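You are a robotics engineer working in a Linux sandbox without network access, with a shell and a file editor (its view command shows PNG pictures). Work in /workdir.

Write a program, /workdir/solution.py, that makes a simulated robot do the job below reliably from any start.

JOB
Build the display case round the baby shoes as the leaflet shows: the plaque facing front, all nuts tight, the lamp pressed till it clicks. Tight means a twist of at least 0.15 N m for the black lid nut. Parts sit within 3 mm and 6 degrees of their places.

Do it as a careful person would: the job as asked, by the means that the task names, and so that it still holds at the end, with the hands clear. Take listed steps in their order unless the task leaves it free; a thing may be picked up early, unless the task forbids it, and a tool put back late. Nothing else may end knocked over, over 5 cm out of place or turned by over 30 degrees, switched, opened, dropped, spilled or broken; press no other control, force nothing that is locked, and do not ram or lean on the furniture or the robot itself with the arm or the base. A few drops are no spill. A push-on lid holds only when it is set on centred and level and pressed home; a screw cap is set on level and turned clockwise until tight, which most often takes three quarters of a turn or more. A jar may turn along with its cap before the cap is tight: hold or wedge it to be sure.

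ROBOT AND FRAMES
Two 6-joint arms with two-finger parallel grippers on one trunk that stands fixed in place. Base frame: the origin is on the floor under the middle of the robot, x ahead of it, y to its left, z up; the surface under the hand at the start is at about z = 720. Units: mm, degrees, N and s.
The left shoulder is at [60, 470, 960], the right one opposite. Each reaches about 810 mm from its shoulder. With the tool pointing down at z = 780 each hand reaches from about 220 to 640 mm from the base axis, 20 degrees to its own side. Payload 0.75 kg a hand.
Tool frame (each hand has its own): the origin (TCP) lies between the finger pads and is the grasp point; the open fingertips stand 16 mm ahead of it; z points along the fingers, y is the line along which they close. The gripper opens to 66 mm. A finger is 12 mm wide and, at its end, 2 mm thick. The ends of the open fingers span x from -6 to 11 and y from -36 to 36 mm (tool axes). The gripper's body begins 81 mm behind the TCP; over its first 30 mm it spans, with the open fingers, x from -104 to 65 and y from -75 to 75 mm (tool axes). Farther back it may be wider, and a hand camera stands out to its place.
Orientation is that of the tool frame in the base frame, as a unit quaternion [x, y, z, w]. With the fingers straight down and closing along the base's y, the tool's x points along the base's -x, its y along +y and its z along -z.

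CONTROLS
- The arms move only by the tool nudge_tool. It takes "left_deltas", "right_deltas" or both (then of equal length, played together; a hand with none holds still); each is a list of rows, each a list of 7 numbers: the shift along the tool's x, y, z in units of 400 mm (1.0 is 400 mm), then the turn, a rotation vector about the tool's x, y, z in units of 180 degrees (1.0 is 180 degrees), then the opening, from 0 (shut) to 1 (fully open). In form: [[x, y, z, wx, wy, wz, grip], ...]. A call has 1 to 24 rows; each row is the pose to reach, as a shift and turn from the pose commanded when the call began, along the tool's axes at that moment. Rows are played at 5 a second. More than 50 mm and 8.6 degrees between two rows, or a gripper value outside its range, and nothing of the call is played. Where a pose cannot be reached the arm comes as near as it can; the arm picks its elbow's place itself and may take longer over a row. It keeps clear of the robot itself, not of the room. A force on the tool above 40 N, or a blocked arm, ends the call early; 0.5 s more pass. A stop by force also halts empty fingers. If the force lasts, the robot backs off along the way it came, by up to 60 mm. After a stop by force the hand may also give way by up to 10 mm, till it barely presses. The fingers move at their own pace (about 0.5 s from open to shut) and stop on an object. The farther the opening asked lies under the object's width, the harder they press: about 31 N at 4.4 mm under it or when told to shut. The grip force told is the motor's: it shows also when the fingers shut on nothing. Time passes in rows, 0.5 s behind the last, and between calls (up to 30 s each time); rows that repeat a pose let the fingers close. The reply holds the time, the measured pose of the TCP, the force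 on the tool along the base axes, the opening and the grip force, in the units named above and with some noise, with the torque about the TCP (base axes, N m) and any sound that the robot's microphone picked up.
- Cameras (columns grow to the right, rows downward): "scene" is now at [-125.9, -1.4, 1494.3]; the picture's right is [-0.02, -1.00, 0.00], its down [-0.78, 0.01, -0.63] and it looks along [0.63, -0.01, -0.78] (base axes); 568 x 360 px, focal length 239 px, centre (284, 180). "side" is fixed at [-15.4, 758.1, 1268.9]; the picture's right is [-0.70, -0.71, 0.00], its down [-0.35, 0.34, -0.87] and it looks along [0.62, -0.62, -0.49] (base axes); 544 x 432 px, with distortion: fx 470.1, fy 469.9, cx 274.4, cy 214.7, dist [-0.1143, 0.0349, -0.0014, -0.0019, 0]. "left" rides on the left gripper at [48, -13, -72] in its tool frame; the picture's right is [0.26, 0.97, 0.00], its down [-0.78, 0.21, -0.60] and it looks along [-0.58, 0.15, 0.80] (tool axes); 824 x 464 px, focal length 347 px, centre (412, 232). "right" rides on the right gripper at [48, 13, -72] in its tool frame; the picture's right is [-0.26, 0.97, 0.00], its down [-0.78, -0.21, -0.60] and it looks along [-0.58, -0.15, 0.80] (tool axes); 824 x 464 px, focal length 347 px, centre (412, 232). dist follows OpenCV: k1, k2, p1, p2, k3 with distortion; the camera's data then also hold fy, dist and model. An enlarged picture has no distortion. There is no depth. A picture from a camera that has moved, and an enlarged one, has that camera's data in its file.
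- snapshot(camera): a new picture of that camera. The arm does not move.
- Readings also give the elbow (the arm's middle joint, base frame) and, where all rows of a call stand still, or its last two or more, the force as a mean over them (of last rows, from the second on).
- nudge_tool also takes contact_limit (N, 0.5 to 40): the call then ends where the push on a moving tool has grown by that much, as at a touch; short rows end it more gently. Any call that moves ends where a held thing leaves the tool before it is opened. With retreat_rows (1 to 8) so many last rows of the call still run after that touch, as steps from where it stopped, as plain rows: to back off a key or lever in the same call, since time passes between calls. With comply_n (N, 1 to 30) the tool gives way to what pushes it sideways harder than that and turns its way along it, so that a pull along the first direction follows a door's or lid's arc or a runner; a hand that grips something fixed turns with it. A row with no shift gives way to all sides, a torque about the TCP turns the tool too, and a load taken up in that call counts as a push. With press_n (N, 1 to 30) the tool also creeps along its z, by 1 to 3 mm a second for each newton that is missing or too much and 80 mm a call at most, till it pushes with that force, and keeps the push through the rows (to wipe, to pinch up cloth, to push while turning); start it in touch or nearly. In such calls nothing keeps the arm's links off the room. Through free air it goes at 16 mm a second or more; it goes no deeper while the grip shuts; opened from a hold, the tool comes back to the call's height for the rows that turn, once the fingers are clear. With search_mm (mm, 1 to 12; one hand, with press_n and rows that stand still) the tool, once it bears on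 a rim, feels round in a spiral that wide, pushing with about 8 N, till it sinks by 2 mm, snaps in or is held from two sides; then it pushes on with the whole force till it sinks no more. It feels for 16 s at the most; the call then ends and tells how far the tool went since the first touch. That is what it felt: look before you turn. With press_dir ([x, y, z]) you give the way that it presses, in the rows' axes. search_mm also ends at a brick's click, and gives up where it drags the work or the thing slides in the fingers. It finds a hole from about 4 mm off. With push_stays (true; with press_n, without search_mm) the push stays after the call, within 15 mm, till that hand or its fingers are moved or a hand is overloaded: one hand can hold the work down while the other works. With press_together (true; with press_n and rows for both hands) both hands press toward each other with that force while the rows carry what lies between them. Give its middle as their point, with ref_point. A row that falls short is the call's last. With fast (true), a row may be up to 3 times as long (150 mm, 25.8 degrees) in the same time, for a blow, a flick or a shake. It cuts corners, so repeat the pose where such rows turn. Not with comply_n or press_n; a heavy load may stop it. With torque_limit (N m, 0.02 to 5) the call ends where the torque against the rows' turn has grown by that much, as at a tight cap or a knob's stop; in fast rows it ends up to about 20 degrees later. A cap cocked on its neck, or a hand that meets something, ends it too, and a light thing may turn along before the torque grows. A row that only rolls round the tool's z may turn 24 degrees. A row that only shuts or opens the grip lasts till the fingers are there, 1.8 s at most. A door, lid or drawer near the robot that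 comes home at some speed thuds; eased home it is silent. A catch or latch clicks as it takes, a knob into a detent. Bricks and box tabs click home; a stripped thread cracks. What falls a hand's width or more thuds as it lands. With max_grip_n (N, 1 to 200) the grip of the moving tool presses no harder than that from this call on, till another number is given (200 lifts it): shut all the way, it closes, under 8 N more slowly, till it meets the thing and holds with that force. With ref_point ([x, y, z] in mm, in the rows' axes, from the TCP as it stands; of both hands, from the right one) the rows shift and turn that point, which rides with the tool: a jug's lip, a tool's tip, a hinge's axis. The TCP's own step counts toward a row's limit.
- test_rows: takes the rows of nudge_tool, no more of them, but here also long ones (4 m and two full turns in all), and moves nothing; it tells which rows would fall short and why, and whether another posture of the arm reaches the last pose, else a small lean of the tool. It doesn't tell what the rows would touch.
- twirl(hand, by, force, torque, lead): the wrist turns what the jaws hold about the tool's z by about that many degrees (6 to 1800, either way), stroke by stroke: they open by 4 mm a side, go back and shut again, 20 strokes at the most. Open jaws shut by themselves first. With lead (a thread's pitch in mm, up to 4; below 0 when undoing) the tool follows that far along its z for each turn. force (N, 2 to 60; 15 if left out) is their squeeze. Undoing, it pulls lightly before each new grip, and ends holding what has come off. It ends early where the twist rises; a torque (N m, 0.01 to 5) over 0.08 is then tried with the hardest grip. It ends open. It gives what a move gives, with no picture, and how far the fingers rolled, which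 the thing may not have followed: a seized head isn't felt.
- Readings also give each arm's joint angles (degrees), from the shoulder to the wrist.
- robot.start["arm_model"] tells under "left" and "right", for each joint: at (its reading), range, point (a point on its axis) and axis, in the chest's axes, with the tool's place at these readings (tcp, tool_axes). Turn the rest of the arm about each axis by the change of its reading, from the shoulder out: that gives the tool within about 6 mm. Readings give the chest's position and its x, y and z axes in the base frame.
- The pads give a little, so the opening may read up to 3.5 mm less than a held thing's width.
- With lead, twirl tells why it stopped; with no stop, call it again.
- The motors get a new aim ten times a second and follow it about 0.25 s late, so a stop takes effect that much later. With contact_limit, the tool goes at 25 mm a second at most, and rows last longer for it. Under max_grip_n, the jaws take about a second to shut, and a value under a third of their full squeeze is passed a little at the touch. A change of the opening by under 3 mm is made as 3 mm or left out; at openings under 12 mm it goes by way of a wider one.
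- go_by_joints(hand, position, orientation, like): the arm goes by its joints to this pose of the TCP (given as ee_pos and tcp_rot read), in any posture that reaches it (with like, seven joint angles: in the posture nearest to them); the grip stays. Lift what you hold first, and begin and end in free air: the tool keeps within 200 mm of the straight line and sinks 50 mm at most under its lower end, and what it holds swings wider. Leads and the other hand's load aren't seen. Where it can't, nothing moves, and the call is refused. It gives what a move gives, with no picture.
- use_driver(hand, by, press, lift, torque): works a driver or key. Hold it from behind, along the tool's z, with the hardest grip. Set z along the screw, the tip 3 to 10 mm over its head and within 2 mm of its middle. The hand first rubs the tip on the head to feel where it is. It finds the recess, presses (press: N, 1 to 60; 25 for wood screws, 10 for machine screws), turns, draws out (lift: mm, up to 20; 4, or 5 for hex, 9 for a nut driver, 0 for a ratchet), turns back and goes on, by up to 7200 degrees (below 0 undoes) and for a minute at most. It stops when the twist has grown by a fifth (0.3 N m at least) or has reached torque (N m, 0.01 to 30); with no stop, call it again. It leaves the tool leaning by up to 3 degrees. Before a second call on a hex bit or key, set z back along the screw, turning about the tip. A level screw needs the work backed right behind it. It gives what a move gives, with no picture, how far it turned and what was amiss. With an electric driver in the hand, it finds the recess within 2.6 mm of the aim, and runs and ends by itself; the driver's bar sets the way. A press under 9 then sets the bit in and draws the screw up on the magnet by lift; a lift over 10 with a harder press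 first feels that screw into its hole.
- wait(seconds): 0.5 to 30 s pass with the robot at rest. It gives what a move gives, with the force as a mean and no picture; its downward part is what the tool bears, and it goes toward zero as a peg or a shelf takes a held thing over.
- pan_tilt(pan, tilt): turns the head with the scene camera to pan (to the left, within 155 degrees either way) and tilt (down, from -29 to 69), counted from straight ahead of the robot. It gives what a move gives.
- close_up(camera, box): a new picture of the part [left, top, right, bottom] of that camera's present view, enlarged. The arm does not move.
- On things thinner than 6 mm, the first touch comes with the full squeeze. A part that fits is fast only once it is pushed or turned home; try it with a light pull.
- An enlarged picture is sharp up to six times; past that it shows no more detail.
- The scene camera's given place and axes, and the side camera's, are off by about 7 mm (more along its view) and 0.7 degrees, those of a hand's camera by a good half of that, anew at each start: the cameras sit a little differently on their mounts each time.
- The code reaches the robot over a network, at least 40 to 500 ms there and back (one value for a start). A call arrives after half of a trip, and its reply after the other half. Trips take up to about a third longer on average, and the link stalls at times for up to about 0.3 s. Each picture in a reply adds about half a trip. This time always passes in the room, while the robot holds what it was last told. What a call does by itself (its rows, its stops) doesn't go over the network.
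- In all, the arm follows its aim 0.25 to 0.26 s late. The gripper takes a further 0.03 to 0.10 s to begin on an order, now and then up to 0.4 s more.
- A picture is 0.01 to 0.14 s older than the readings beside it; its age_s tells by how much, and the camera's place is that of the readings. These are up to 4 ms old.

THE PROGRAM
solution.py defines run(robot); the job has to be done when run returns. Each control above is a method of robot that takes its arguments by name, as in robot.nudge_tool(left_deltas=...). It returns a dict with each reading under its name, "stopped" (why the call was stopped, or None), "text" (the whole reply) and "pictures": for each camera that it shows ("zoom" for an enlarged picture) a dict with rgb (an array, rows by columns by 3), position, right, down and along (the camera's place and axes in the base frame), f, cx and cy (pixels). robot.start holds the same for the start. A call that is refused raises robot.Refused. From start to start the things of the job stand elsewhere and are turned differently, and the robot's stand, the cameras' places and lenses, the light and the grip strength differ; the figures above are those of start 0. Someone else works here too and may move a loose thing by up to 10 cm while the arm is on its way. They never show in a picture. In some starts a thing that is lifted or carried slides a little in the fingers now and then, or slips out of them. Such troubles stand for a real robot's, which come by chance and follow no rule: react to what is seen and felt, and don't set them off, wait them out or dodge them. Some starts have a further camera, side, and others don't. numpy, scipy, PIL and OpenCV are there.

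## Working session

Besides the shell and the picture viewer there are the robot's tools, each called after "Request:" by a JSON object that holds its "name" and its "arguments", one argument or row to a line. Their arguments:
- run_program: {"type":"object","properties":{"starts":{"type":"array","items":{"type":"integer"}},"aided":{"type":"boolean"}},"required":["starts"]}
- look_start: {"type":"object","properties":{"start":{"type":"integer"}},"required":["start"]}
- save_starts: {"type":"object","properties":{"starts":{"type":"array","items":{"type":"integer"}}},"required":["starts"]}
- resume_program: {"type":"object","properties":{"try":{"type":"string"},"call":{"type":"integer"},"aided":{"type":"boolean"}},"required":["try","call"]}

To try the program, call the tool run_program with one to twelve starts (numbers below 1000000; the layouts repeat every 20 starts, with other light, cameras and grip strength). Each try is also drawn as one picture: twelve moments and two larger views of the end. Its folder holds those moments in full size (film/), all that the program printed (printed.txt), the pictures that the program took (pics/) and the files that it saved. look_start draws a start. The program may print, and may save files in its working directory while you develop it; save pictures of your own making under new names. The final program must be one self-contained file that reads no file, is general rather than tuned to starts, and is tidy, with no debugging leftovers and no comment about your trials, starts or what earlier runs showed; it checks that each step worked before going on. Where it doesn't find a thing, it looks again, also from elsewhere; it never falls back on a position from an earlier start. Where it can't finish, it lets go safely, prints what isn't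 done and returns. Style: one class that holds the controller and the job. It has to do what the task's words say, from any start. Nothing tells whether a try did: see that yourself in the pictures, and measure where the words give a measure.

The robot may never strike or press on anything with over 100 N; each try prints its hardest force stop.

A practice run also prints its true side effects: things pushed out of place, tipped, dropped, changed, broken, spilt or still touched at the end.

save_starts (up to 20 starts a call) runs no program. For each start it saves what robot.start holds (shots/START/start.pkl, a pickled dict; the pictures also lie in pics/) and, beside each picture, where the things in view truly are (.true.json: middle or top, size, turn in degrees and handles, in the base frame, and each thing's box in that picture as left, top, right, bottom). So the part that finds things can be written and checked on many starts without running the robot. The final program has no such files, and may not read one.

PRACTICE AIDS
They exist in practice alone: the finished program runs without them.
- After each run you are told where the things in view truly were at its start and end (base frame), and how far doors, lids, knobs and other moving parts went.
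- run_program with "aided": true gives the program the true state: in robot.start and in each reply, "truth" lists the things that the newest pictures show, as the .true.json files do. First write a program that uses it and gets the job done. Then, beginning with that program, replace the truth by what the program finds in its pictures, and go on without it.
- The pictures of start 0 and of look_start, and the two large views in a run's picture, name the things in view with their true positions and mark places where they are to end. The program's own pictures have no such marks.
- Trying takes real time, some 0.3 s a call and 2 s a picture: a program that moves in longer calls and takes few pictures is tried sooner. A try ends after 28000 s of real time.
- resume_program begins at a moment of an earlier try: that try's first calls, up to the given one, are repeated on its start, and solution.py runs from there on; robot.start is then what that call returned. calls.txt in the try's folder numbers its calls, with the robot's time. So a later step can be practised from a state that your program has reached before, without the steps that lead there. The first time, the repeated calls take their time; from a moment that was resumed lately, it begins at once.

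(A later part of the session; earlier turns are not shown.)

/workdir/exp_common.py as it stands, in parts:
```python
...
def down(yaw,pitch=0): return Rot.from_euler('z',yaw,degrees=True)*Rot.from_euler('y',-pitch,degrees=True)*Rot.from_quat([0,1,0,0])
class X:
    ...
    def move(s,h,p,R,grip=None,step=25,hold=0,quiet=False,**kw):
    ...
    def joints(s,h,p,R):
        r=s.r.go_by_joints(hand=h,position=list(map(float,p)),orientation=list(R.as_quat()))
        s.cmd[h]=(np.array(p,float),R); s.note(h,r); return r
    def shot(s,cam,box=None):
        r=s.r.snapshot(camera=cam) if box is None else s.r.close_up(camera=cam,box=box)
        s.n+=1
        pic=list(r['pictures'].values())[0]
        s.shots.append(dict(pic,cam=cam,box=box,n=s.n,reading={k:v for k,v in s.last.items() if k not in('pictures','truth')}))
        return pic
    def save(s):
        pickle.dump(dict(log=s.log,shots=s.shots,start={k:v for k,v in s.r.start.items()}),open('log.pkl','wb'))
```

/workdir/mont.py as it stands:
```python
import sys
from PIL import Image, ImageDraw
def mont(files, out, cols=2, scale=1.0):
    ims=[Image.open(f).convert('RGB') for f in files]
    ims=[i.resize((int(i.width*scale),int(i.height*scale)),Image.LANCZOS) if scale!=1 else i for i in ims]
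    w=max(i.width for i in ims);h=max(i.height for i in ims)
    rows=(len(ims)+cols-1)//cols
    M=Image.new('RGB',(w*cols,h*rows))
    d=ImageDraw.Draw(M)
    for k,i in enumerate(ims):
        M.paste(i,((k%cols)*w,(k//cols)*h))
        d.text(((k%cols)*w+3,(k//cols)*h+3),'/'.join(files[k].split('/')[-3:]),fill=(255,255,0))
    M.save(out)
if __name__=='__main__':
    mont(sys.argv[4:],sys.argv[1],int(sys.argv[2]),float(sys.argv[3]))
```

```bash
cd /workdir; head -n 44 runs/004_start17/printed.txt | cut -c1-330; ls runs/004_start17/pics | head -40 | tr '\n' ' '; P=runs/004_start17/pics; python3 mont.py /tmp/a.png 2 1.0 $(ls $P/*_right.png | tail -n 5 | head -n 3) $(ls $P/*_left.png | tail -n 3)
```

```text
left [ 300.  350. 1000.] err [ 0.4 -1.3 -1.2] [-0.34  0.23  0.11] F [4.7, -1.3, 1.4] t 2.4 None [26.5, -15.5, 0.0, 118.3, 0.4, 77.4, 26.5]
right [ 330. -130.  900.] err [-1.5  2.3  0.8] [ 0.01 -0.25 -0.02] F [2.3, 3.9, -0.2] t 4.6 None [52.2, 14.7, 0.0, 102.6, -0.7, 52.7, 2.5]
right [ 330. -130.  900.] err [-1.6  2.2  0.5] [-0.04 -0.14 -0.02] F [2.5, 4.2, -0.6] t 6.2 None [52.1, 14.7, 0.0, 102.7, -0.6, 52.5, 2.5]
right [ 331. -130.  900.] err [-1.5  1.5  0.4] [ 0.12 -0.19 -0.12] F [0.7, 2.3, -1.2] t 6.9 None [51.9, 14.6, 0.0, 102.7, -0.6, 52.5, 2.3]
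right [ 332. -130.  900.] err [-2.5  1.5  0.4] [ 0.12 -0.19 -0.12] F [1.0, 1.3, 0.1] t 7.7 None [51.9, 14.6, 0.0, 102.8, -0.6, 52.5, 2.3]
right [ 333. -130.  900.] err [-3.   1.   0.4] [ 0.11 -0.2  -0.01] F [-1.4, 0.2, -0.1] t 8.5 None [51.8, 14.6, 0.0, 102.8, -0.5, 52.5, 2.1]
right [ 334. -130.  900.] err [-2.6 -0.1  0.7] [ 0.12 -0.19 -0.12] F [-1.4, -1.2, -0.9] t 9.3 None [51.6, 14.6, 0.0, 102.8, -0.5, 52.5, 1.9]
right [ 335. -130.  900.] err [-3.2 -0.6  0.7] [-0.04 -0.14 -0.02] F [-3.0, -2.7, -1.1] t 10.1 None [51.5, 14.6, 0.0, 102.7, -0.4, 52.5, 1.7]
right [ 336. -130.  900.] err [-2.7  0.5  1.9] [ 0.21 -0.16  0.15] F [-3.3, -2.9, -1.2] t 10.9 None [51.3, 14.8, 0.0, 102.2, -0.2, 52.8, 1.3]
right [ 335. -130.  900.] err [-1.7  0.2  1.8] [0.12 0.04 0.15] F [-3.7, -4.4, -0.6] t 11.7 None [51.3, 14.8, 0.0, 102.2, -0.1, 53.0, 1.2]
right [ 334. -130.  900.] err [-0.6  0.3  1.9] [0.12 0.04 0.15] F [-1.1, -1.5, 0.7] t 12.4 None [51.3, 14.8, 0.0, 102.2, -0.1, 53.0, 1.2]
right [ 333. -130.  900.] err [0.4 0.3 1.9] [0.12 0.04 0.15] F [0.8, 0.8, 0.2] t 13.2 None [51.3, 14.8, 0.0, 102.2, -0.1, 53.0, 1.2]
right [ 332. -130.  900.] err [1.4 0.3 1.8] [0.12 0.04 0.15] F [0.2, 0.1, 0.4] t 14.0 None [51.3, 14.8, 0.0, 102.2, -0.1, 53.0, 1.2]
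right [ 331. -130.  900.] err [2.4 0.4 1.8] [0.12 0.06 0.  ] F [2.3, 1.1, 0.4] t 14.8 None [51.3, 14.8, 0.0, 102.2, -0.1, 53.0, 1.2]
right [ 330. -130.  900.] err [3.4 0.5 1.7] [ 0.18 -0.04 -0.11] F [2.6, 1.9, 1.3] t 15.6 None [51.3, 14.8, 0.0, 102.2, -0.1, 52.9, 1.4]
right [ 329. -130.  900.] err [ 3.3 -0.6  0.3] [-0.02  0.12 -0.11] F [2.9, 2.5, 0.4] t 16.4 None [51.3, 14.8, 0.0, 102.5, -0.1, 52.8, 1.4]
right [ 328. -130.  900.] err [ 3.6 -1.5 -1. ] [ 0.03  0.28 -0.14] F [3.0, 3.0, -0.2] t 17.2 None [51.3, 14.8, 0.0, 102.8, -0.1, 52.7, 1.5]
right [ 328. -130.  901.] err [ 2.6 -0.5 -2.1] [ 0.03  0.28 -0.14] F [3.3, 2.7, -0.9] t 18.0 None [51.5, 14.8, 0.0, 102.8, -0.1, 52.7, 1.7]
right [ 328. -130.  902.] err [ 1.8 -1.2 -3.2] [-0.22  0.54 -0.14] F [2.2, 2.2, -2.4] t 18.7 None [51.5, 14.8, 0.0, 102.8, -0.1, 53.0, 1.8]
right [ 328. -130.  903.] err [ 1.4 -1.7 -4.2] [-0.37  0.59 -0.14] F [1.7, 0.0, -1.8] t 19.5 None [51.5, 14.8, 0.0, 102.8, -0.1, 53.2, 1.8]
right [ 328. -130.  904.] err [ 1.  -2.2 -5. ] [-0.57  0.75 -0.14] F [2.7, 1.1, -2.9] t 20.3 None [51.5, 14.8, 0.0, 102.8, -0.1, 53.4, 1.8]
right [ 328. -130.  905.] err [ 1.  -2.1 -5.8] [-0.52  0.65 -0.15] F [0.7, 1.0, -2.4] t 21.1 None [51.5, 14.8, 0.0, 102.8, -0.1, 53.4, 1.8]
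right [ 328. -130.  906.] err [ 0.6 -2.3 -6.4] [-0.57  0.75 -0.14] F [1.2, 1.6, -2.6] t 21.9 None [51.5, 14.7, 0.0, 102.7, -0.1, 53.5, 1.8]
right [ 328. -130.  905.] err [ 0.7 -2.1 -5.2] [-0.52  0.65 -0.15] F [1.9, 2.4, -2.0] t 22.7 None [51.5, 14.7, 0.0, 102.7, -0.1, 53.5, 1.8]
right [ 328. -130.  904.] err [ 1.2 -2.  -4. ] [-0.37  0.59 -0.14] F [1.5, 1.2, -0.5] t 23.5 None [51.5, 14.7, 0.0, 102.7, -0.1, 53.3, 1.8]
right [ 328. -130.  903.] err [ 1.5 -1.6 -2.9] [-0.27  0.39 -0.15] F [1.9, 0.9, -0.1] t 24.2 None [51.5, 14.7, 0.0, 102.7, -0.1, 53.2, 1.8]
right [ 328. -130.  902.] err [ 1.7 -0.9 -1.9] [-0.17  0.44 -0.14] F [1.7, 2.3, -0.4] t 25.0 None [51.5, 14.6, 0.0, 102.7, -0.1, 53.1, 1.8]
right [ 328. -130.  901.] err [ 1.7 -0.8 -0.8] [-0.17  0.44 -0.14] F [2.2, 1.3, 0.3] t 25.8 None [51.6, 14.6, 0.0, 102.7, -0.1, 53.0, 1.8]
right [ 328. -130.  900.] err [ 1.9 -0.4  0.3] [ 0.03  0.28 -0.14] F [1.9, 2.1, 0.6] t 26.6 None [51.6, 14.6, 0.0, 102.8, -0.1, 52.9, 1.8]
right [ 328. -130.  899.] err [ 2.2 -0.2  1. ] [ 0.09  0.18 -0.25] F [2.6, 2.7, 1.1] t 27.4 None [51.6, 14.6, 0.0, 102.8, -0.2, 52.5, 1.8]
right [ 328. -130.  898.] err [ 2.2 -0.1  1.5] [ 0.13  0.07 -0.25] F [1.9, 2.3, 1.0] t 28.2 None [51.6, 14.6, 0.0, 103.0, -0.2, 52.3, 1.8]
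right [ 328. -129.  898.] err [ 2.  -1.1  1.4] [ 0.13  0.07 -0.25] F [1.9, 1.1, 0.2] t 29.1 None [51.6, 14.6, 0.0, 103.0, -0.2, 52.3, 1.9]
right [ 328. -128.  898.] err [ 0.9 -1.9  1.2] [ 0.09  0.18 -0.25] F [-0.4, -2.1, -0.6] t 29.9 None [51.7, 14.6, 0.0, 103.0, -0.2, 52.4, 2.0]
right [ 328. -127.  898.] err [ 0.4 -2.7  1.2] [ 0.09  0.18 -0.25] F [-1.6, -2.6, -0.4] t 30.7 None [51.8, 14.6, 0.0, 103.0, -0.2, 52.5, 2.1]
right [ 328. -126.  898.] err [ 0.4 -3.4  1.3] [ 0.09  0.18 -0.25] F [-3.4, -4.5, -0.6] t 31.5 None [51.8, 14.7, 0.0, 103.0, -0.2, 52.5, 2.1]
right [ 328. -125.  898.] err [ 0.7 -3.3  1.5] [ 0.09  0.18 -0.25] F [-3.5, -4.3, -0.7] t 32.3 None [51.9, 14.8, 0.0, 102.8, -0.2, 52.5, 2.2]
right [ 328. -124.  898.] err [ 1.3 -3.4  1.8] [ 0.09  0.18 -0.25] F [-2.0, -3.9, -0.3] t 33.1 None [51.9, 14.9, 0.0, 102.5, -0.2, 52.6, 2.2]
right [ 328. -124.  898.] err [ 1.4 -2.8  2. ] [ 0.13  0.07 -0.25] F [-2.9, -4.0, -0.6] t 36.6 None [52.0, 14.9, 0.0, 102.4, -0.2, 52.6, 2.3]
right hand would fall short: row 2 (row 2: the arm is stretched; short by 54.0 mm and 0.0 degrees; no clear posture reaches the last pose from here; it does with the tool turned by [23.0, -19.0, 0.0] degrees about the base axes)
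right [ 300. -150.  950.] err [ -0.6  -5.2 -14.3] [-1.66  1.33  0.13] F [-0.3, 0.1, -2.8] t 37.9 None [52.7, 12.3, 0.0, 98.2, 0.1, 71.7, 22.5]
time_s: 37.9
left_ee_pos: [299.1, 349.8, 998.3]
left_tcp_rot: [-0.002, 1.0, -0.003, -0.003]
left_force: [1.3, -0.6, -0.6]
000_left.json 000_left.png 000_right.json 000_right.png 000_scene.json 000_scene.png 000_side.json 000_side.png 048_right.json 048_right.png 050_right.json 050_right.png 053_right.json 053_right.png 055_right.json 055_right.png 058_right.json 058_right.png 061_left.json 061_left.png 064_left.json 064_left.png 066_left.json 066_left.png 069_left.json 069_left.png 071_left.json 071_left.png 
```

View /tmp/a.png

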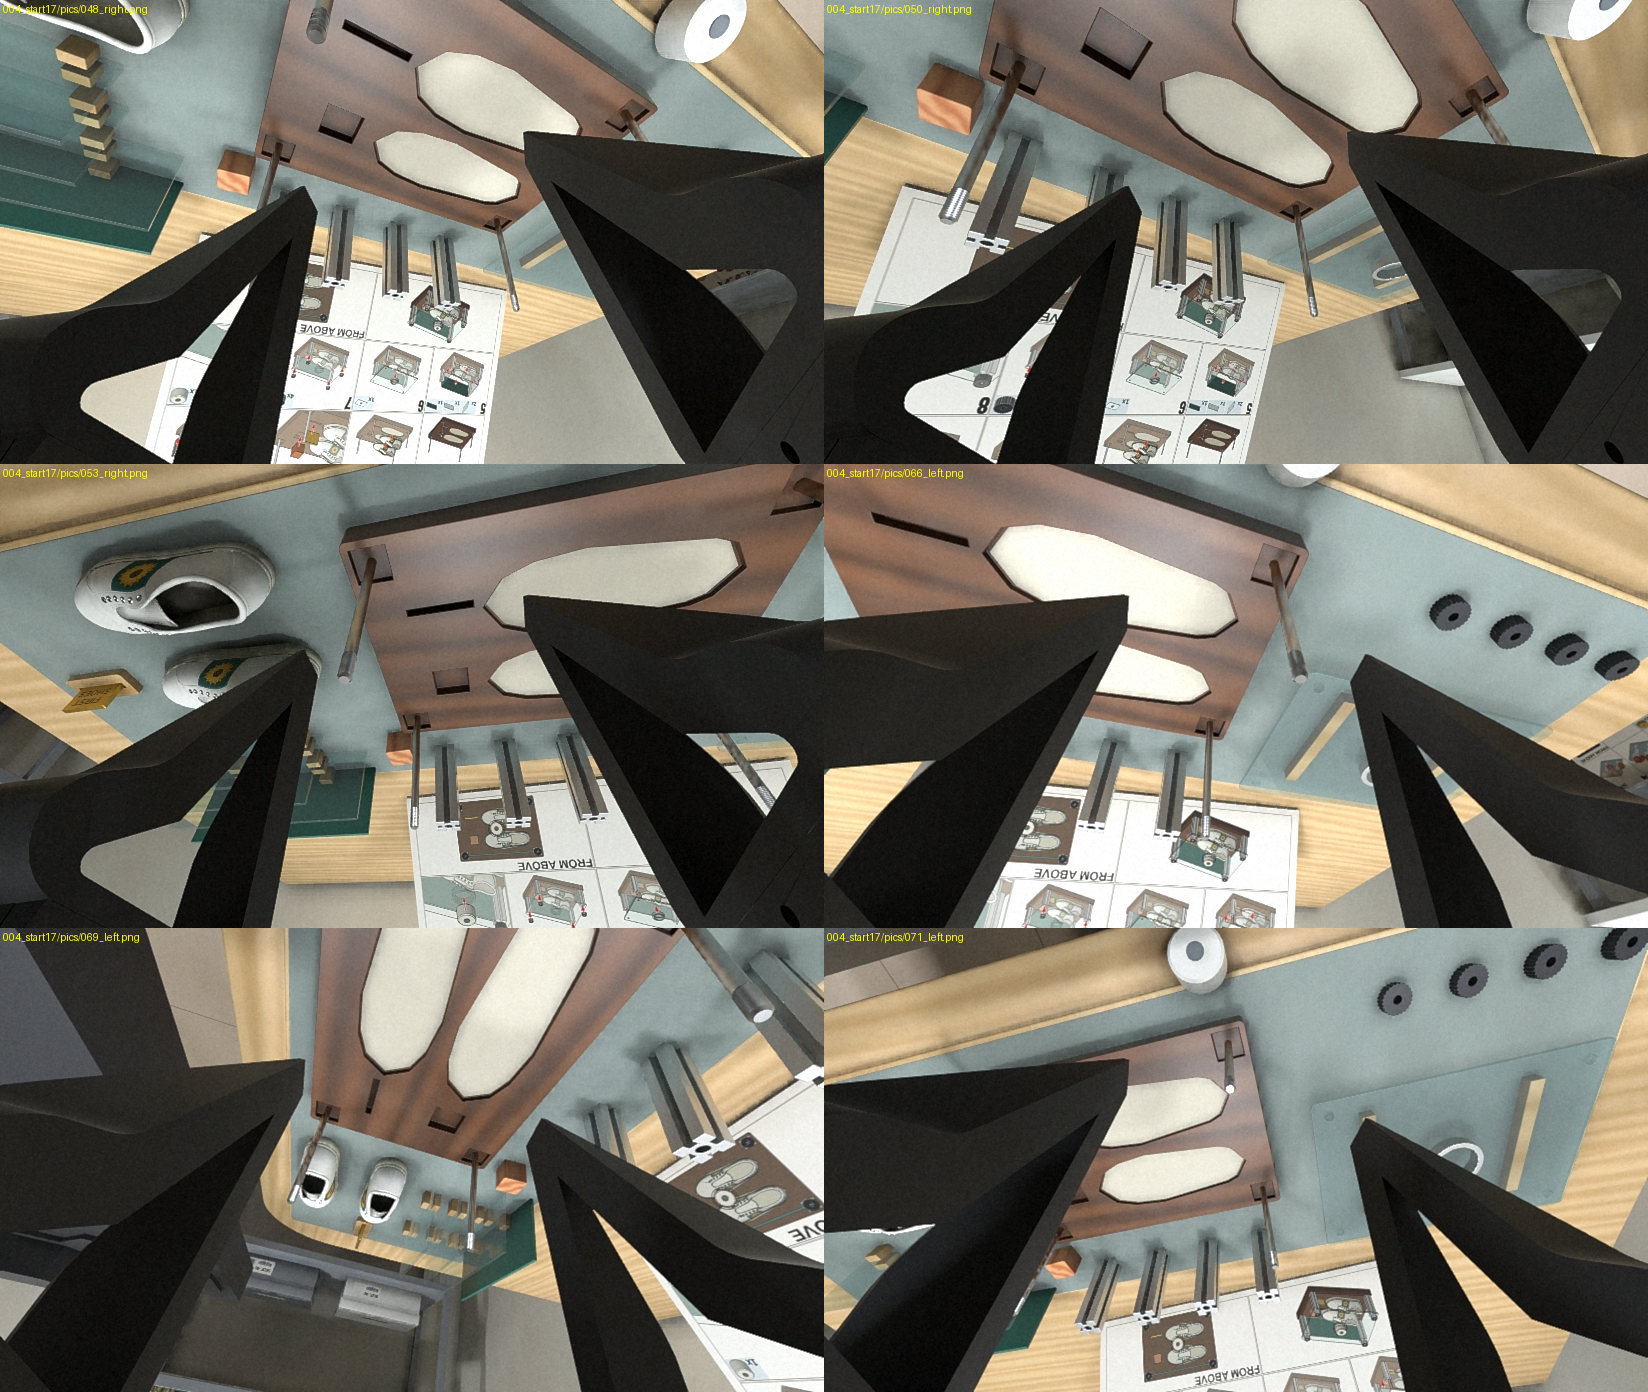

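```bash
cd /workdir; cat > kin.py <<'EOF'
import numpy as np
from scipy.spatial.transform import Rotation as Rot
def rx(a): c,s=np.cos(a),np.sin(a); return np.array([[1,0,0],[0,c,-s],[0,s,c]])
def ry(a): c,s=np.cos(a),np.sin(a); return np.array([[c,0,s],[0,1,0],[-s,0,c]])
def rz(a): c,s=np.cos(a),np.sin(a); return np.array([[c,-s,0],[s,c,0],[0,0,1]])
L1=np.hypot(300,60); A1=np.arctan2(60,300); L2=300.; L3=199.7
SH={'left':np.array([60,470,960.]),'right':np.array([60,-470,960.])}
def fk(h,q):
    R=rz(q[0])@ry(q[1]); p=SH[h]+R@np.array([60,0,300.])
    R=R@ry(q[2]); p=p+R[:,2]*L2
    R=R@rz(q[3])@ry(q[4])@rz(q[5]); p=p+R[:,2]*L3
    T=np.eye(4); T[:3,:3]=R; T[:3,3]=p; return T
def ik(h,T):
    w=T[:3,3]-T[:3,2]*L3-SH[h]; d=np.linalg.norm(w)
    c=(d*d-L1*L1-L2*L2)/(2*L1*L2)
    if abs(c)>1: return None
    e=np.arccos(c); q0=np.arctan2(w[1],w[0])
    q1=np.arctan2(np.hypot(w[0],w[1]),w[2])-np.arctan2(L2*np.sin(e),L1+L2*c)-A1; q2=e+A1
    M=(rz(q0)@ry(q1+q2)).T@T[:3,:3]
    return np.array([q0,q1,q2,np.arctan2(M[1,2],M[0,2]),np.arccos(np.clip(M[2,2],-1,1)),np.arctan2(M[2,1],-M[2,0])])
def pose(p,R):
    T=np.eye(4); T[:3,:3]=R.as_matrix() if hasattr(R,'as_matrix') else R; T[:3,3]=p; return T
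def readpose(r,h): return pose(r[h+'_ee_pos'],Rot.from_quat(r[h+'_tcp_rot']))
EOF
python3 - <<'EOF'
from kin import *
import pickle
np.set_printoptions(precision=2,suppress=True,linewidth=200)
d=pickle.load(open('runs/004_start17/log.pkl','rb'))
for r in d['log'][-12:]:
    h=r['hand']; q=np.degrees(ik(h,readpose(r,h))); qc=np.degrees(ik(h,pose(*r['cmd'])))
    print(h,q,r[h+'_joint angles'],qc-q)
for s in d['shots']:
    h=s['cam']; T=readpose(s['reading'],h); C=pose(s['position'],np.array([s['right'],s['down'],s['along']]).T)
    X=np.linalg.inv(T)@C; print(h,X[:3,3],np.round(X[:3,:3].T.ravel(),3),s['age_s'])
EOF
cat kin.py exp_common.py > solution.py; cat >> solution.py <<'EOF'
def run(robot):
    t0=time.time(); print('T0',time.strftime('%H:%M:%S'))
    x=X(robot); move=x.move
    pl=[t for t in robot.start['truth'] if 'lid' in t['name'] and 'case' in t['name']][0]['centre']
    off=np.array(pl)-[578,380,751]; B=np.array([495,100,748.])+off
    rng=np.random.default_rng(1)
    park={'left':[300,520,1020],'right':[300,-520,1020]}
    for h in park: x.joints(h,park[h],down(0))
    def proj(pic,P):
        d=np.array(P)-pic['position']; z=d@pic['along']; return np.array([pic['f']*(d@pic['right'])/z+pic['cx'],pic['f']*(d@pic['down'])/z+pic['cy']])
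    pic=x.shot('scene')
    for P in [B+[0,60,20],B+[0,-60,20],B+[150,0,20],B+[100,-270,20],B+[-30,-240,0],B+[0,-360,0],B+[80,280,0],B+[-70,280,0]]:
        u=proj(pic,P); x.shot('scene',[int(u[0]-47),int(u[1]-30),int(u[0]+47),int(u[1]+30)])
    for h,s in (('right',-1),('left',1)):
        n=0
        while n<16:
            p=B+[rng.uniform(-160,60),s*rng.uniform(-60,260),rng.uniform(150,230)]
            hd=np.degrees(np.arctan2(p[1]-SH[h][1],p[0]-60))
            R=down(hd+rng.uniform(-50,50),rng.uniform(-5,35))*Rot.from_euler('z',rng.choice([0,0,1,-1])*rng.uniform(0,140),degrees=True)
            q=ik(h,pose(p,R))
            if q is None or q[2]<np.radians(30) or q[4]<np.radians(25) or abs(q[5])>2.8: continue
            c=R.inv().apply(B-p)-[48,-13*s,-72]; al=np.array([-.58,.15*s,.8]); dn=np.array([-.78,.21*s,-.6]); rt=np.cross(dn,al)
            u,v=c@rt/(c@al),c@dn/(c@al)
            if c@al<0 or abs(u)>.7 or not -.6<v<-.15: continue
            n+=1
            pc,Rc=x.cmd[h]
            move(h,(p+pc)/2+[0,0,rng.uniform(0,30)],Rc*Rot.from_rotvec((Rc.inv()*R).as_rotvec()/2),quiet=True)
            move(h,p,R,grip=[1,0,.5,0][n%4],hold=2,quiet=True); x.shot(h)
        x.joints(h,park[h],down(0))
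    x.save(); print('T1',time.strftime('%H:%M:%S'))
EOF
```

```text
right [52.72 12.19 98.36  0.05 71.58 22.57] [52.7, 12.3, 0.0, 98.2, 0.1, 71.7, 22.5] [ 0.41 -1.41 -0.92 -0.05  0.2   0.56]
right [ 65.53  15.53 103.66 -12.23  43.93  33.36] [65.5, 15.6, 0.0, 103.5, -12.0, 44.0, 33.2] [-0.14  0.34 -0.74 -0.03 -0.26 -0.38]
right [60.44 23.45 98.69 -7.84 35.02 15.8 ] [60.4, 23.5, 0.0, 98.5, -7.8, 35.1, 15.7] [-0.33 -0.18 -1.76  0.47  0.35 -0.61]
right [ 68.9   23.7   95.09 -10.83  59.72  73.79] [68.9, 23.7, 0.0, 95.0, -10.8, 59.7, 73.7] [ 0.35 -0.93 -0.74 -0.    0.03  0.68]
right [ 51.81  21.59  95.53  16.    49.22 -47.23] [51.8, 21.7, 0.0, 95.3, 15.9, 49.3, -47.2] [-0.12 -0.24 -1.21  0.18  0.32 -0.02]
right [62.22 15.41 94.11  0.26 72.9  31.87] [62.3, 15.5, 0.0, 94.0, 0.2, 73.0, 31.9] [ 0.6  -1.77 -0.75 -0.26  0.1   0.95]
right [ 16.49 -18.61 121.72  -0.03  77.61  16.04] [16.5, -18.5, 0.0, 121.6, 0.0, 77.6, 16.1] [-0.23 -0.83 -0.13  0.03  0.24  0.22]
left [-65.3   15.14 103.54  12.47  44.2  -33.43] [65.3, 15.3, 0.0, 103.4, -12.4, 44.4, 33.3] [-0.1   0.73 -0.62 -0.21 -0.53  0.45]
left [-60.47  22.94  97.45   7.95  35.58 -15.81] [60.4, 23.0, 0.0, 97.3, -7.9, 35.7, 15.7] [ 0.36  0.33 -0.52 -0.59 -0.21  0.62]
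left [-69.1   23.32  94.47  11.33  60.03 -74.47] [69.1, 23.4, 0.0, 94.4, -11.3, 60.1, 74.4] [-0.15 -0.55 -0.12 -0.49 -0.27  0.01]
left [-52.01  20.95  94.95 -15.82  49.43  46.6 ] [52.0, 21.0, 0.0, 94.8, 15.8, 49.5, -46.6] [ 0.33  0.4  -0.63 -0.36  0.12  0.65]
left [-62.48  14.65  93.61   0.13  72.72 -32.39] [62.5, 14.8, 0.0, 93.5, -0.1, 72.8, 32.3] [-0.34 -1.01 -0.25 -0.13  0.29 -0.43]
right [ 48.34  12.79 -72.63] [-0.26  0.97 -0.   -0.78 -0.21 -0.6  -0.58 -0.15  0.8 ] 0.036
right [ 48.17  13.32 -72.95] [-0.25  0.97 -0.   -0.78 -0.2  -0.6  -0.58 -0.15  0.8 ] 0.027
right [ 48.78  12.61 -73.44] [-0.26  0.97 -0.   -0.78 -0.21 -0.6  -0.58 -0.15  0.8 ] 0.054
right [ 48.19  12.93 -72.59] [-0.25  0.97 -0.   -0.78 -0.2  -0.6  -0.58 -0.15  0.8 ] 0.052
right [ 49.07  13.   -72.83] [-0.26  0.97  0.   -0.78 -0.2  -0.6  -0.58 -0.15  0.8 ] 0.047
left [ 48.59 -12.37 -71.36] [ 0.25  0.97 -0.   -0.78  0.2  -0.6  -0.58  0.15  0.8 ] 0.045
left [ 48.05 -12.44 -71.38] [ 0.26  0.97  0.   -0.78  0.21 -0.6  -0.58  0.15  0.8 ] 0.026
left [ 48.81 -12.41 -71.5 ] [ 0.26  0.97 -0.   -0.78  0.21 -0.6  -0.58  0.16  0.8 ] 0.044
left [ 48.69 -12.93 -71.49] [ 0.26  0.97  0.   -0.78  0.21 -0.6  -0.58  0.15  0.8 ] 0.031
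left [ 48.66 -12.45 -71.4 ] [ 0.26  0.97 -0.   -0.78  0.21 -0.6  -0.58  0.15  0.8 ] 0.026
```

Request:
{"name": "run_program", "arguments": {
  "starts": [17,11,15,6],
  "aided": true
}}

```text
start 17: the program ran to its end; ended at 132 s after 109 calls; force stops 0; side effects: none; picture: runs/005_start17/film.png
truly, at the start (base frame, mm): baby shoe middle [353.0, -235.0, 754.0], turned -90.0 degrees; baby shoe middle [275.0, -235.0, 754.0], turned -90.0 degrees; cedar cube middle [468.0, -130.0, 742.0], turned -86.0 degrees; brass plaque middle [348.0, -365.0, 746.0], turned -90.0 degrees; grooved corner post middle [495.0, 90.0, 771.0], turned -90.0 degrees; grooved corner post middle [495.0, 30.0, 771.0], turned -90.0 degrees; grooved corner post middle [495.0, -30.0, 771.0], turned -90.0 degrees; grooved corner post middle [495.0, -90.0, 771.0], turned -90.0 degrees; green back panel middle [518.0, -270.0, 768.0], turned -90.0 degrees; long clear pane middle [483.0, -270.0, 768.0], turned -90.0 degrees; short clear pane middle [448.0, -270.0, 768.0], turned -90.0 degrees; short clear pane middle [413.0, -270.0, 768.0], turned -90.0 degrees; clear case lid middle [428.0, 280.0, 751.0], turned -90.0 degrees; black lid nut middle [278.0, 392.0, 736.0], turned -90.0 degrees; black lid nut middle [278.0, 339.0, 736.0], turned -90.0 degrees; black lid nut middle [278.0, 286.0, 736.0], turned -90.0 degrees
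truly, at the end (base frame, mm): baby shoe middle [353.0, -235.0, 754.0], turned -90.0 degrees; baby shoe middle [275.0, -235.0, 754.0], turned -90.0 degrees; cedar cube middle [468.0, -130.0, 742.0], turned -86.0 degrees; brass plaque middle [348.0, -365.0, 746.0], turned -90.0 degrees; grooved corner post middle [495.0, 90.0, 771.0], turned -90.0 degrees; grooved corner post middle [495.0, 30.0, 771.0], turned -90.0 degrees; grooved corner post middle [495.0, -30.0, 771.0], turned -90.0 degrees; grooved corner post middle [495.0, -90.0, 771.0], turned -90.0 degrees; green back panel middle [518.0, -270.0, 768.0], turned -90.0 degrees; long clear pane middle [483.0, -270.0, 768.0], turned -90.0 degrees; short clear pane middle [448.0, -270.0, 768.0], turned -90.0 degrees; short clear pane middle [413.0, -270.0, 768.0], turned -90.0 degrees; clear case lid middle [428.0, 280.0, 751.0], turned -90.0 degrees; black lid nut middle [278.0, 392.0, 736.0], turned -90.0 degrees; black lid nut middle [278.0, 339.0, 736.0], turned -90.0 degrees; black lid nut middle [278.0, 286.0, 736.0], turned -90.0 degrees
T0 01:51:36
left [ 300.  520. 1020.] err [ 0.1 -0.6 -4. ] [-0.11  1.15  0.  ] F [5.2, 1.2, 1.8] t 2.0 None [-11.5, -20.1, 0.0, 119.0, -0.1, 82.2, -11.6]
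right [ 300. -520. 1020.] err [ 0.8  1.7 -3.9] [0.11 1.03 0.  ] F [3.9, -0.1, 1.7] t 4.0 None [-11.2, -20.2, 0.0, 119.0, -0.1, 82.1, -11.3]
right [ 300. -520. 1020.] err [ 0.5  0.7 -4.2] [0.34 1.03 0.11] F [4.8, -0.5, 1.6] t 70.8 None [-11.6, -20.1, 0.0, 119.0, 0.1, 82.1, -11.8]
left [ 300.  520. 1020.] err [ 1.8 -1.4 -4. ] [-0.23  0.8  -0.92] F [5.0, 0.3, 2.2] t 132.2 None [-11.4, -20.1, 0.0, 119.0, 0.0, 81.9, -12.3]
T1 01:53:59

start 11: the program ran to its end; ended at 125 s after 109 calls; force stops 0; side effects: none; picture: runs/005_start11/film.png
truly, at the start (base frame, mm): baby shoe middle [403.0, -235.0, 754.0], turned -90.0 degrees; baby shoe middle [325.0, -235.0, 754.0], turned -90.0 degrees; cedar cube middle [421.0, -451.0, 732.0], turned 123.0 degrees; brass plaque middle [398.0, -365.0, 746.0], turned -90.0 degrees; grooved corner post middle [545.0, 90.0, 771.0], turned -90.0 degrees; grooved corner post middle [545.0, 30.0, 771.0], turned -90.0 degrees; grooved corner post middle [545.0, -30.0, 771.0], turned -90.0 degrees; grooved corner post middle [545.0, -90.0, 771.0], turned -90.0 degrees; green back panel middle [568.0, -270.0, 768.0], turned -90.0 degrees; long clear pane middle [533.0, -270.0, 768.0], turned -90.0 degrees; short clear pane middle [498.0, -270.0, 768.0], turned -90.0 degrees; short clear pane middle [463.0, -270.0, 768.0], turned -90.0 degrees; clear case lid middle [478.0, 280.0, 751.0], turned -90.0 degrees; black lid nut middle [328.0, 392.0, 736.0], turned -90.0 degrees; black lid nut middle [319.0, 329.0, 736.0], turned -155.0 degrees; black lid nut middle [328.0, 286.0, 736.0], turned -90.0 degrees
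truly, at the end (base frame, mm): baby shoe middle [403.0, -235.0, 754.0], turned -90.0 degrees; baby shoe middle [325.0, -235.0, 754.0], turned -90.0 degrees; cedar cube middle [421.0, -451.0, 732.0], turned 123.0 degrees; brass plaque middle [398.0, -365.0, 746.0], turned -90.0 degrees; grooved corner post middle [545.0, 90.0, 771.0], turned -90.0 degrees; grooved corner post middle [545.0, 30.0, 771.0], turned -90.0 degrees; grooved corner post middle [545.0, -30.0, 771.0], turned -90.0 degrees; grooved corner post middle [545.0, -90.0, 771.0], turned -90.0 degrees; green back panel middle [568.0, -270.0, 768.0], turned -90.0 degrees; long clear pane middle [533.0, -270.0, 768.0], turned -90.0 degrees; short clear pane middle [498.0, -270.0, 768.0], turned -90.0 degrees; short clear pane middle [463.0, -270.0, 768.0], turned -90.0 degrees; clear case lid middle [478.0, 280.0, 751.0], turned -90.0 degrees; black lid nut middle [328.0, 392.0, 736.0], turned -90.0 degrees; black lid nut middle [319.0, 329.0, 736.0], turned -155.0 degrees; black lid nut middle [328.0, 286.0, 736.0], turned -90.0 degrees
T0 01:51:38
left [ 300.  520. 1020.] err [ 0.9 -1.8 -3.8] [-0.11  0.92 -0.11] F [4.0, 0.6, 1.5] t 2.0 None [-11.2, -20.1, 0.0, 119.0, -0.1, 82.1, -11.3]
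right [ 300. -520. 1020.] err [ 0.5  0.7 -3.5] [ 0.11  1.03 -0.11] F [3.6, -0.1, 2.2] t 4.0 None [-11.5, -20.1, 0.0, 119.0, -0.1, 82.2, -11.4]
right [ 300. -520. 1020.] err [ 1.  -0.3 -3.7] [0.11 0.69 0.  ] F [4.8, -1.0, 1.4] t 67.3 None [-11.7, -20.2, 0.0, 119.0, 0.0, 82.0, -11.8]
left [ 300.  520. 1020.] err [ 1.  -1.7 -3.5] [-0.34  0.69 -0.46] F [4.0, 0.4, 1.8] t 125.4 None [-11.5, -20.2, 0.0, 119.0, 0.2, 82.0, -12.1]
T1 01:53:52

start 15: the program ran to its end; ended at 137 s after 109 calls; force stops 0; side effects: none; picture: runs/005_start15/film.png
truly, at the start (base frame, mm): baby shoe middle [403.0, -235.0, 754.0], turned -90.0 degrees; baby shoe middle [325.0, -235.0, 754.0], turned -90.0 degrees; cedar cube middle [365.0, -339.0, 742.0], turned 3.0 degrees; brass plaque middle [398.0, -365.0, 746.0], turned -90.0 degrees; grooved corner post middle [545.0, 90.0, 771.0], turned -90.0 degrees; grooved corner post middle [545.0, 30.0, 771.0], turned -90.0 degrees; grooved corner post middle [545.0, -30.0, 771.0], turned -90.0 degrees; grooved corner post middle [545.0, -90.0, 771.0], turned -90.0 degrees; green back panel middle [568.0, -270.0, 768.0], turned -90.0 degrees; long clear pane middle [533.0, -270.0, 768.0], turned -90.0 degrees; short clear pane middle [498.0, -270.0, 768.0], turned -90.0 degrees; short clear pane middle [463.0, -270.0, 768.0], turned -90.0 degrees; clear case lid middle [478.0, 280.0, 751.0], turned -90.0 degrees; black lid nut middle [328.0, 392.0, 736.0], turned -90.0 degrees; black lid nut middle [328.0, 339.0, 736.0], turned -90.0 degrees; black lid nut middle [328.0, 286.0, 736.0], turned -90.0 degrees
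truly, at the end (base frame, mm): baby shoe middle [403.0, -235.0, 754.0], turned -90.0 degrees; baby shoe middle [325.0, -235.0, 754.0], turned -90.0 degrees; cedar cube middle [365.0, -339.0, 742.0], turned 3.0 degrees; brass plaque middle [398.0, -365.0, 746.0], turned -90.0 degrees; grooved corner post middle [545.0, 90.0, 771.0], turned -90.0 degrees; grooved corner post middle [545.0, 30.0, 771.0], turned -90.0 degrees; grooved corner post middle [545.0, -30.0, 771.0], turned -90.0 degrees; grooved corner post middle [545.0, -90.0, 771.0], turned -90.0 degrees; green back panel middle [568.0, -270.0, 768.0], turned -90.0 degrees; long clear pane middle [533.0, -270.0, 768.0], turned -90.0 degrees; short clear pane middle [498.0, -270.0, 768.0], turned -90.0 degrees; short clear pane middle [463.0, -270.0, 768.0], turned -90.0 degrees; clear case lid middle [478.0, 280.0, 751.0], turned -90.0 degrees; black lid nut middle [328.0, 392.0, 736.0], turned -90.0 degrees; black lid nut middle [328.0, 339.0, 736.0], turned -90.0 degrees; black lid nut middle [328.0, 286.0, 736.0], turned -90.0 degrees
T0 01:51:36
left [ 300.  520. 1020.] err [ 0.8 -1.2 -3.3] [-0.11  1.03  0.11] F [4.9, -0.5, 1.7] t 2.2 None [-11.4, -20.1, 0.0, 118.9, 0.0, 82.3, -11.4]
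right [ 300. -520. 1020.] err [ 0.7  1.5 -3.9] [0.11 0.92 0.11] F [4.8, -0.7, 1.7] t 4.2 None [-11.3, -20.2, 0.0, 119.0, -0.1, 82.1, -11.5]
right [ 300. -520. 1020.] err [ 1.4  0.7 -4.3] [ 0.11  0.8  -0.11] F [4.7, -0.7, 1.2] t 73.4 None [-11.5, -20.1, 0.0, 119.0, -0.1, 81.9, -11.4]
left [ 300.  520. 1020.] err [ 1.1 -1.4 -3.4] [-0.11  0.57 -0.8 ] F [4.2, -0.3, 1.0] t 136.7 None [-11.3, -20.3, 0.0, 119.1, -0.1, 81.9, -12.2]
T1 01:53:57

start 6: the program ran to its end; ended at 138 s after 109 calls; force stops 0; side effects: none; picture: runs/005_start6/film.png
truly, at the start (base frame, mm): baby shoe middle [453.0, -285.0, 754.0], turned -90.0 degrees; baby shoe middle [375.0, -285.0, 754.0], turned -90.0 degrees; cedar cube middle [577.0, -454.0, 742.0], turned -31.0 degrees; brass plaque middle [448.0, -415.0, 746.0], turned -90.0 degrees; grooved corner post middle [595.0, 40.0, 771.0], turned -90.0 degrees; grooved corner post middle [595.0, -20.0, 771.0], turned -90.0 degrees; grooved corner post middle [595.0, -80.0, 771.0], turned -90.0 degrees; grooved corner post middle [595.0, -140.0, 771.0], turned -90.0 degrees; green back panel middle [618.0, -320.0, 768.0], turned -90.0 degrees; long clear pane middle [583.0, -320.0, 768.0], turned -90.0 degrees; short clear pane middle [548.0, -320.0, 768.0], turned -90.0 degrees; short clear pane middle [513.0, -320.0, 768.0], turned -90.0 degrees; clear case lid middle [528.0, 230.0, 751.0], turned -90.0 degrees; black lid nut middle [378.0, 342.0, 736.0], turned -90.0 degrees; black lid nut middle [378.0, 289.0, 736.0], turned -90.0 degrees; black lid nut middle [380.0, 223.0, 736.0], turned 134.0 degrees
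truly, at the end (base frame, mm): baby shoe middle [453.0, -285.0, 754.0], turned -90.0 degrees; baby shoe middle [375.0, -285.0, 754.0], turned -90.0 degrees; cedar cube middle [577.0, -454.0, 742.0], turned -31.0 degrees; brass plaque middle [448.0, -415.0, 746.0], turned -90.0 degrees; grooved corner post middle [595.0, 40.0, 771.0], turned -90.0 degrees; grooved corner post middle [595.0, -20.0, 771.0], turned -90.0 degrees; grooved corner post middle [595.0, -80.0, 771.0], turned -90.0 degrees; grooved corner post middle [595.0, -140.0, 771.0], turned -90.0 degrees; green back panel middle [618.0, -320.0, 768.0], turned -90.0 degrees; long clear pane middle [583.0, -320.0, 768.0], turned -90.0 degrees; short clear pane middle [548.0, -320.0, 768.0], turned -90.0 degrees; short clear pane middle [513.0, -320.0, 768.0], turned -90.0 degrees; clear case lid middle [528.0, 230.0, 751.0], turned -90.0 degrees; black lid nut middle [378.0, 342.0, 736.0], turned -90.0 degrees; black lid nut middle [378.0, 289.0, 736.0], turned -90.0 degrees; black lid nut middle [380.0, 223.0, 736.0], turned 134.0 degrees
T0 01:51:36
left [ 300.  520. 1020.] err [ 0.6 -1.5 -4.1] [-0.23  0.8  -0.23] F [4.5, 0.0, 1.1] t 2.1 None [-11.4, -20.3, 0.0, 119.1, 0.1, 82.0, -11.7]
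right [ 300. -520. 1020.] err [ 0.8  1.7 -3.8] [ 0.11  1.03 -0.11] F [4.7, -0.5, 1.5] t 4.1 None [-11.3, -20.0, 0.0, 118.9, -0.1, 82.2, -11.2]
right [ 300. -520. 1020.] err [ 1.3  1.  -3.7] [0.11 0.57 0.23] F [5.2, 0.0, 1.3] t 71.1 None [-11.5, -20.3, 0.0, 119.1, -0.1, 81.8, -11.7]
left [ 300.  520. 1020.] err [ 1.3 -1.4 -3.9] [-0.23  0.8  -0.46] F [3.5, -0.7, 2.2] t 137.7 None [-11.4, -20.2, 0.0, 119.0, 0.0, 81.9, -11.9]
T1 01:53:53
```

```bash
cd /workdir; grep -H '^T[01]' runs/00[5-9]*/printed.txt
```

```text
runs/005_start11/printed.txt:T0 01:51:38
runs/005_start11/printed.txt:T1 01:53:52
runs/005_start15/printed.txt:T0 01:51:36
runs/005_start15/printed.txt:T1 01:53:57
runs/005_start17/printed.txt:T0 01:51:36
runs/005_start17/printed.txt:T1 01:53:59
runs/005_start6/printed.txt:T0 01:51:36
runs/005_start6/printed.txt:T1 01:53:53
```

```bash
cd /workdir
P=runs/005_start17/pics; python3 mont.py /tmp/a.png 3 1.15 $(ls $P/*_zoom.png)
```

```text
(no output)
```

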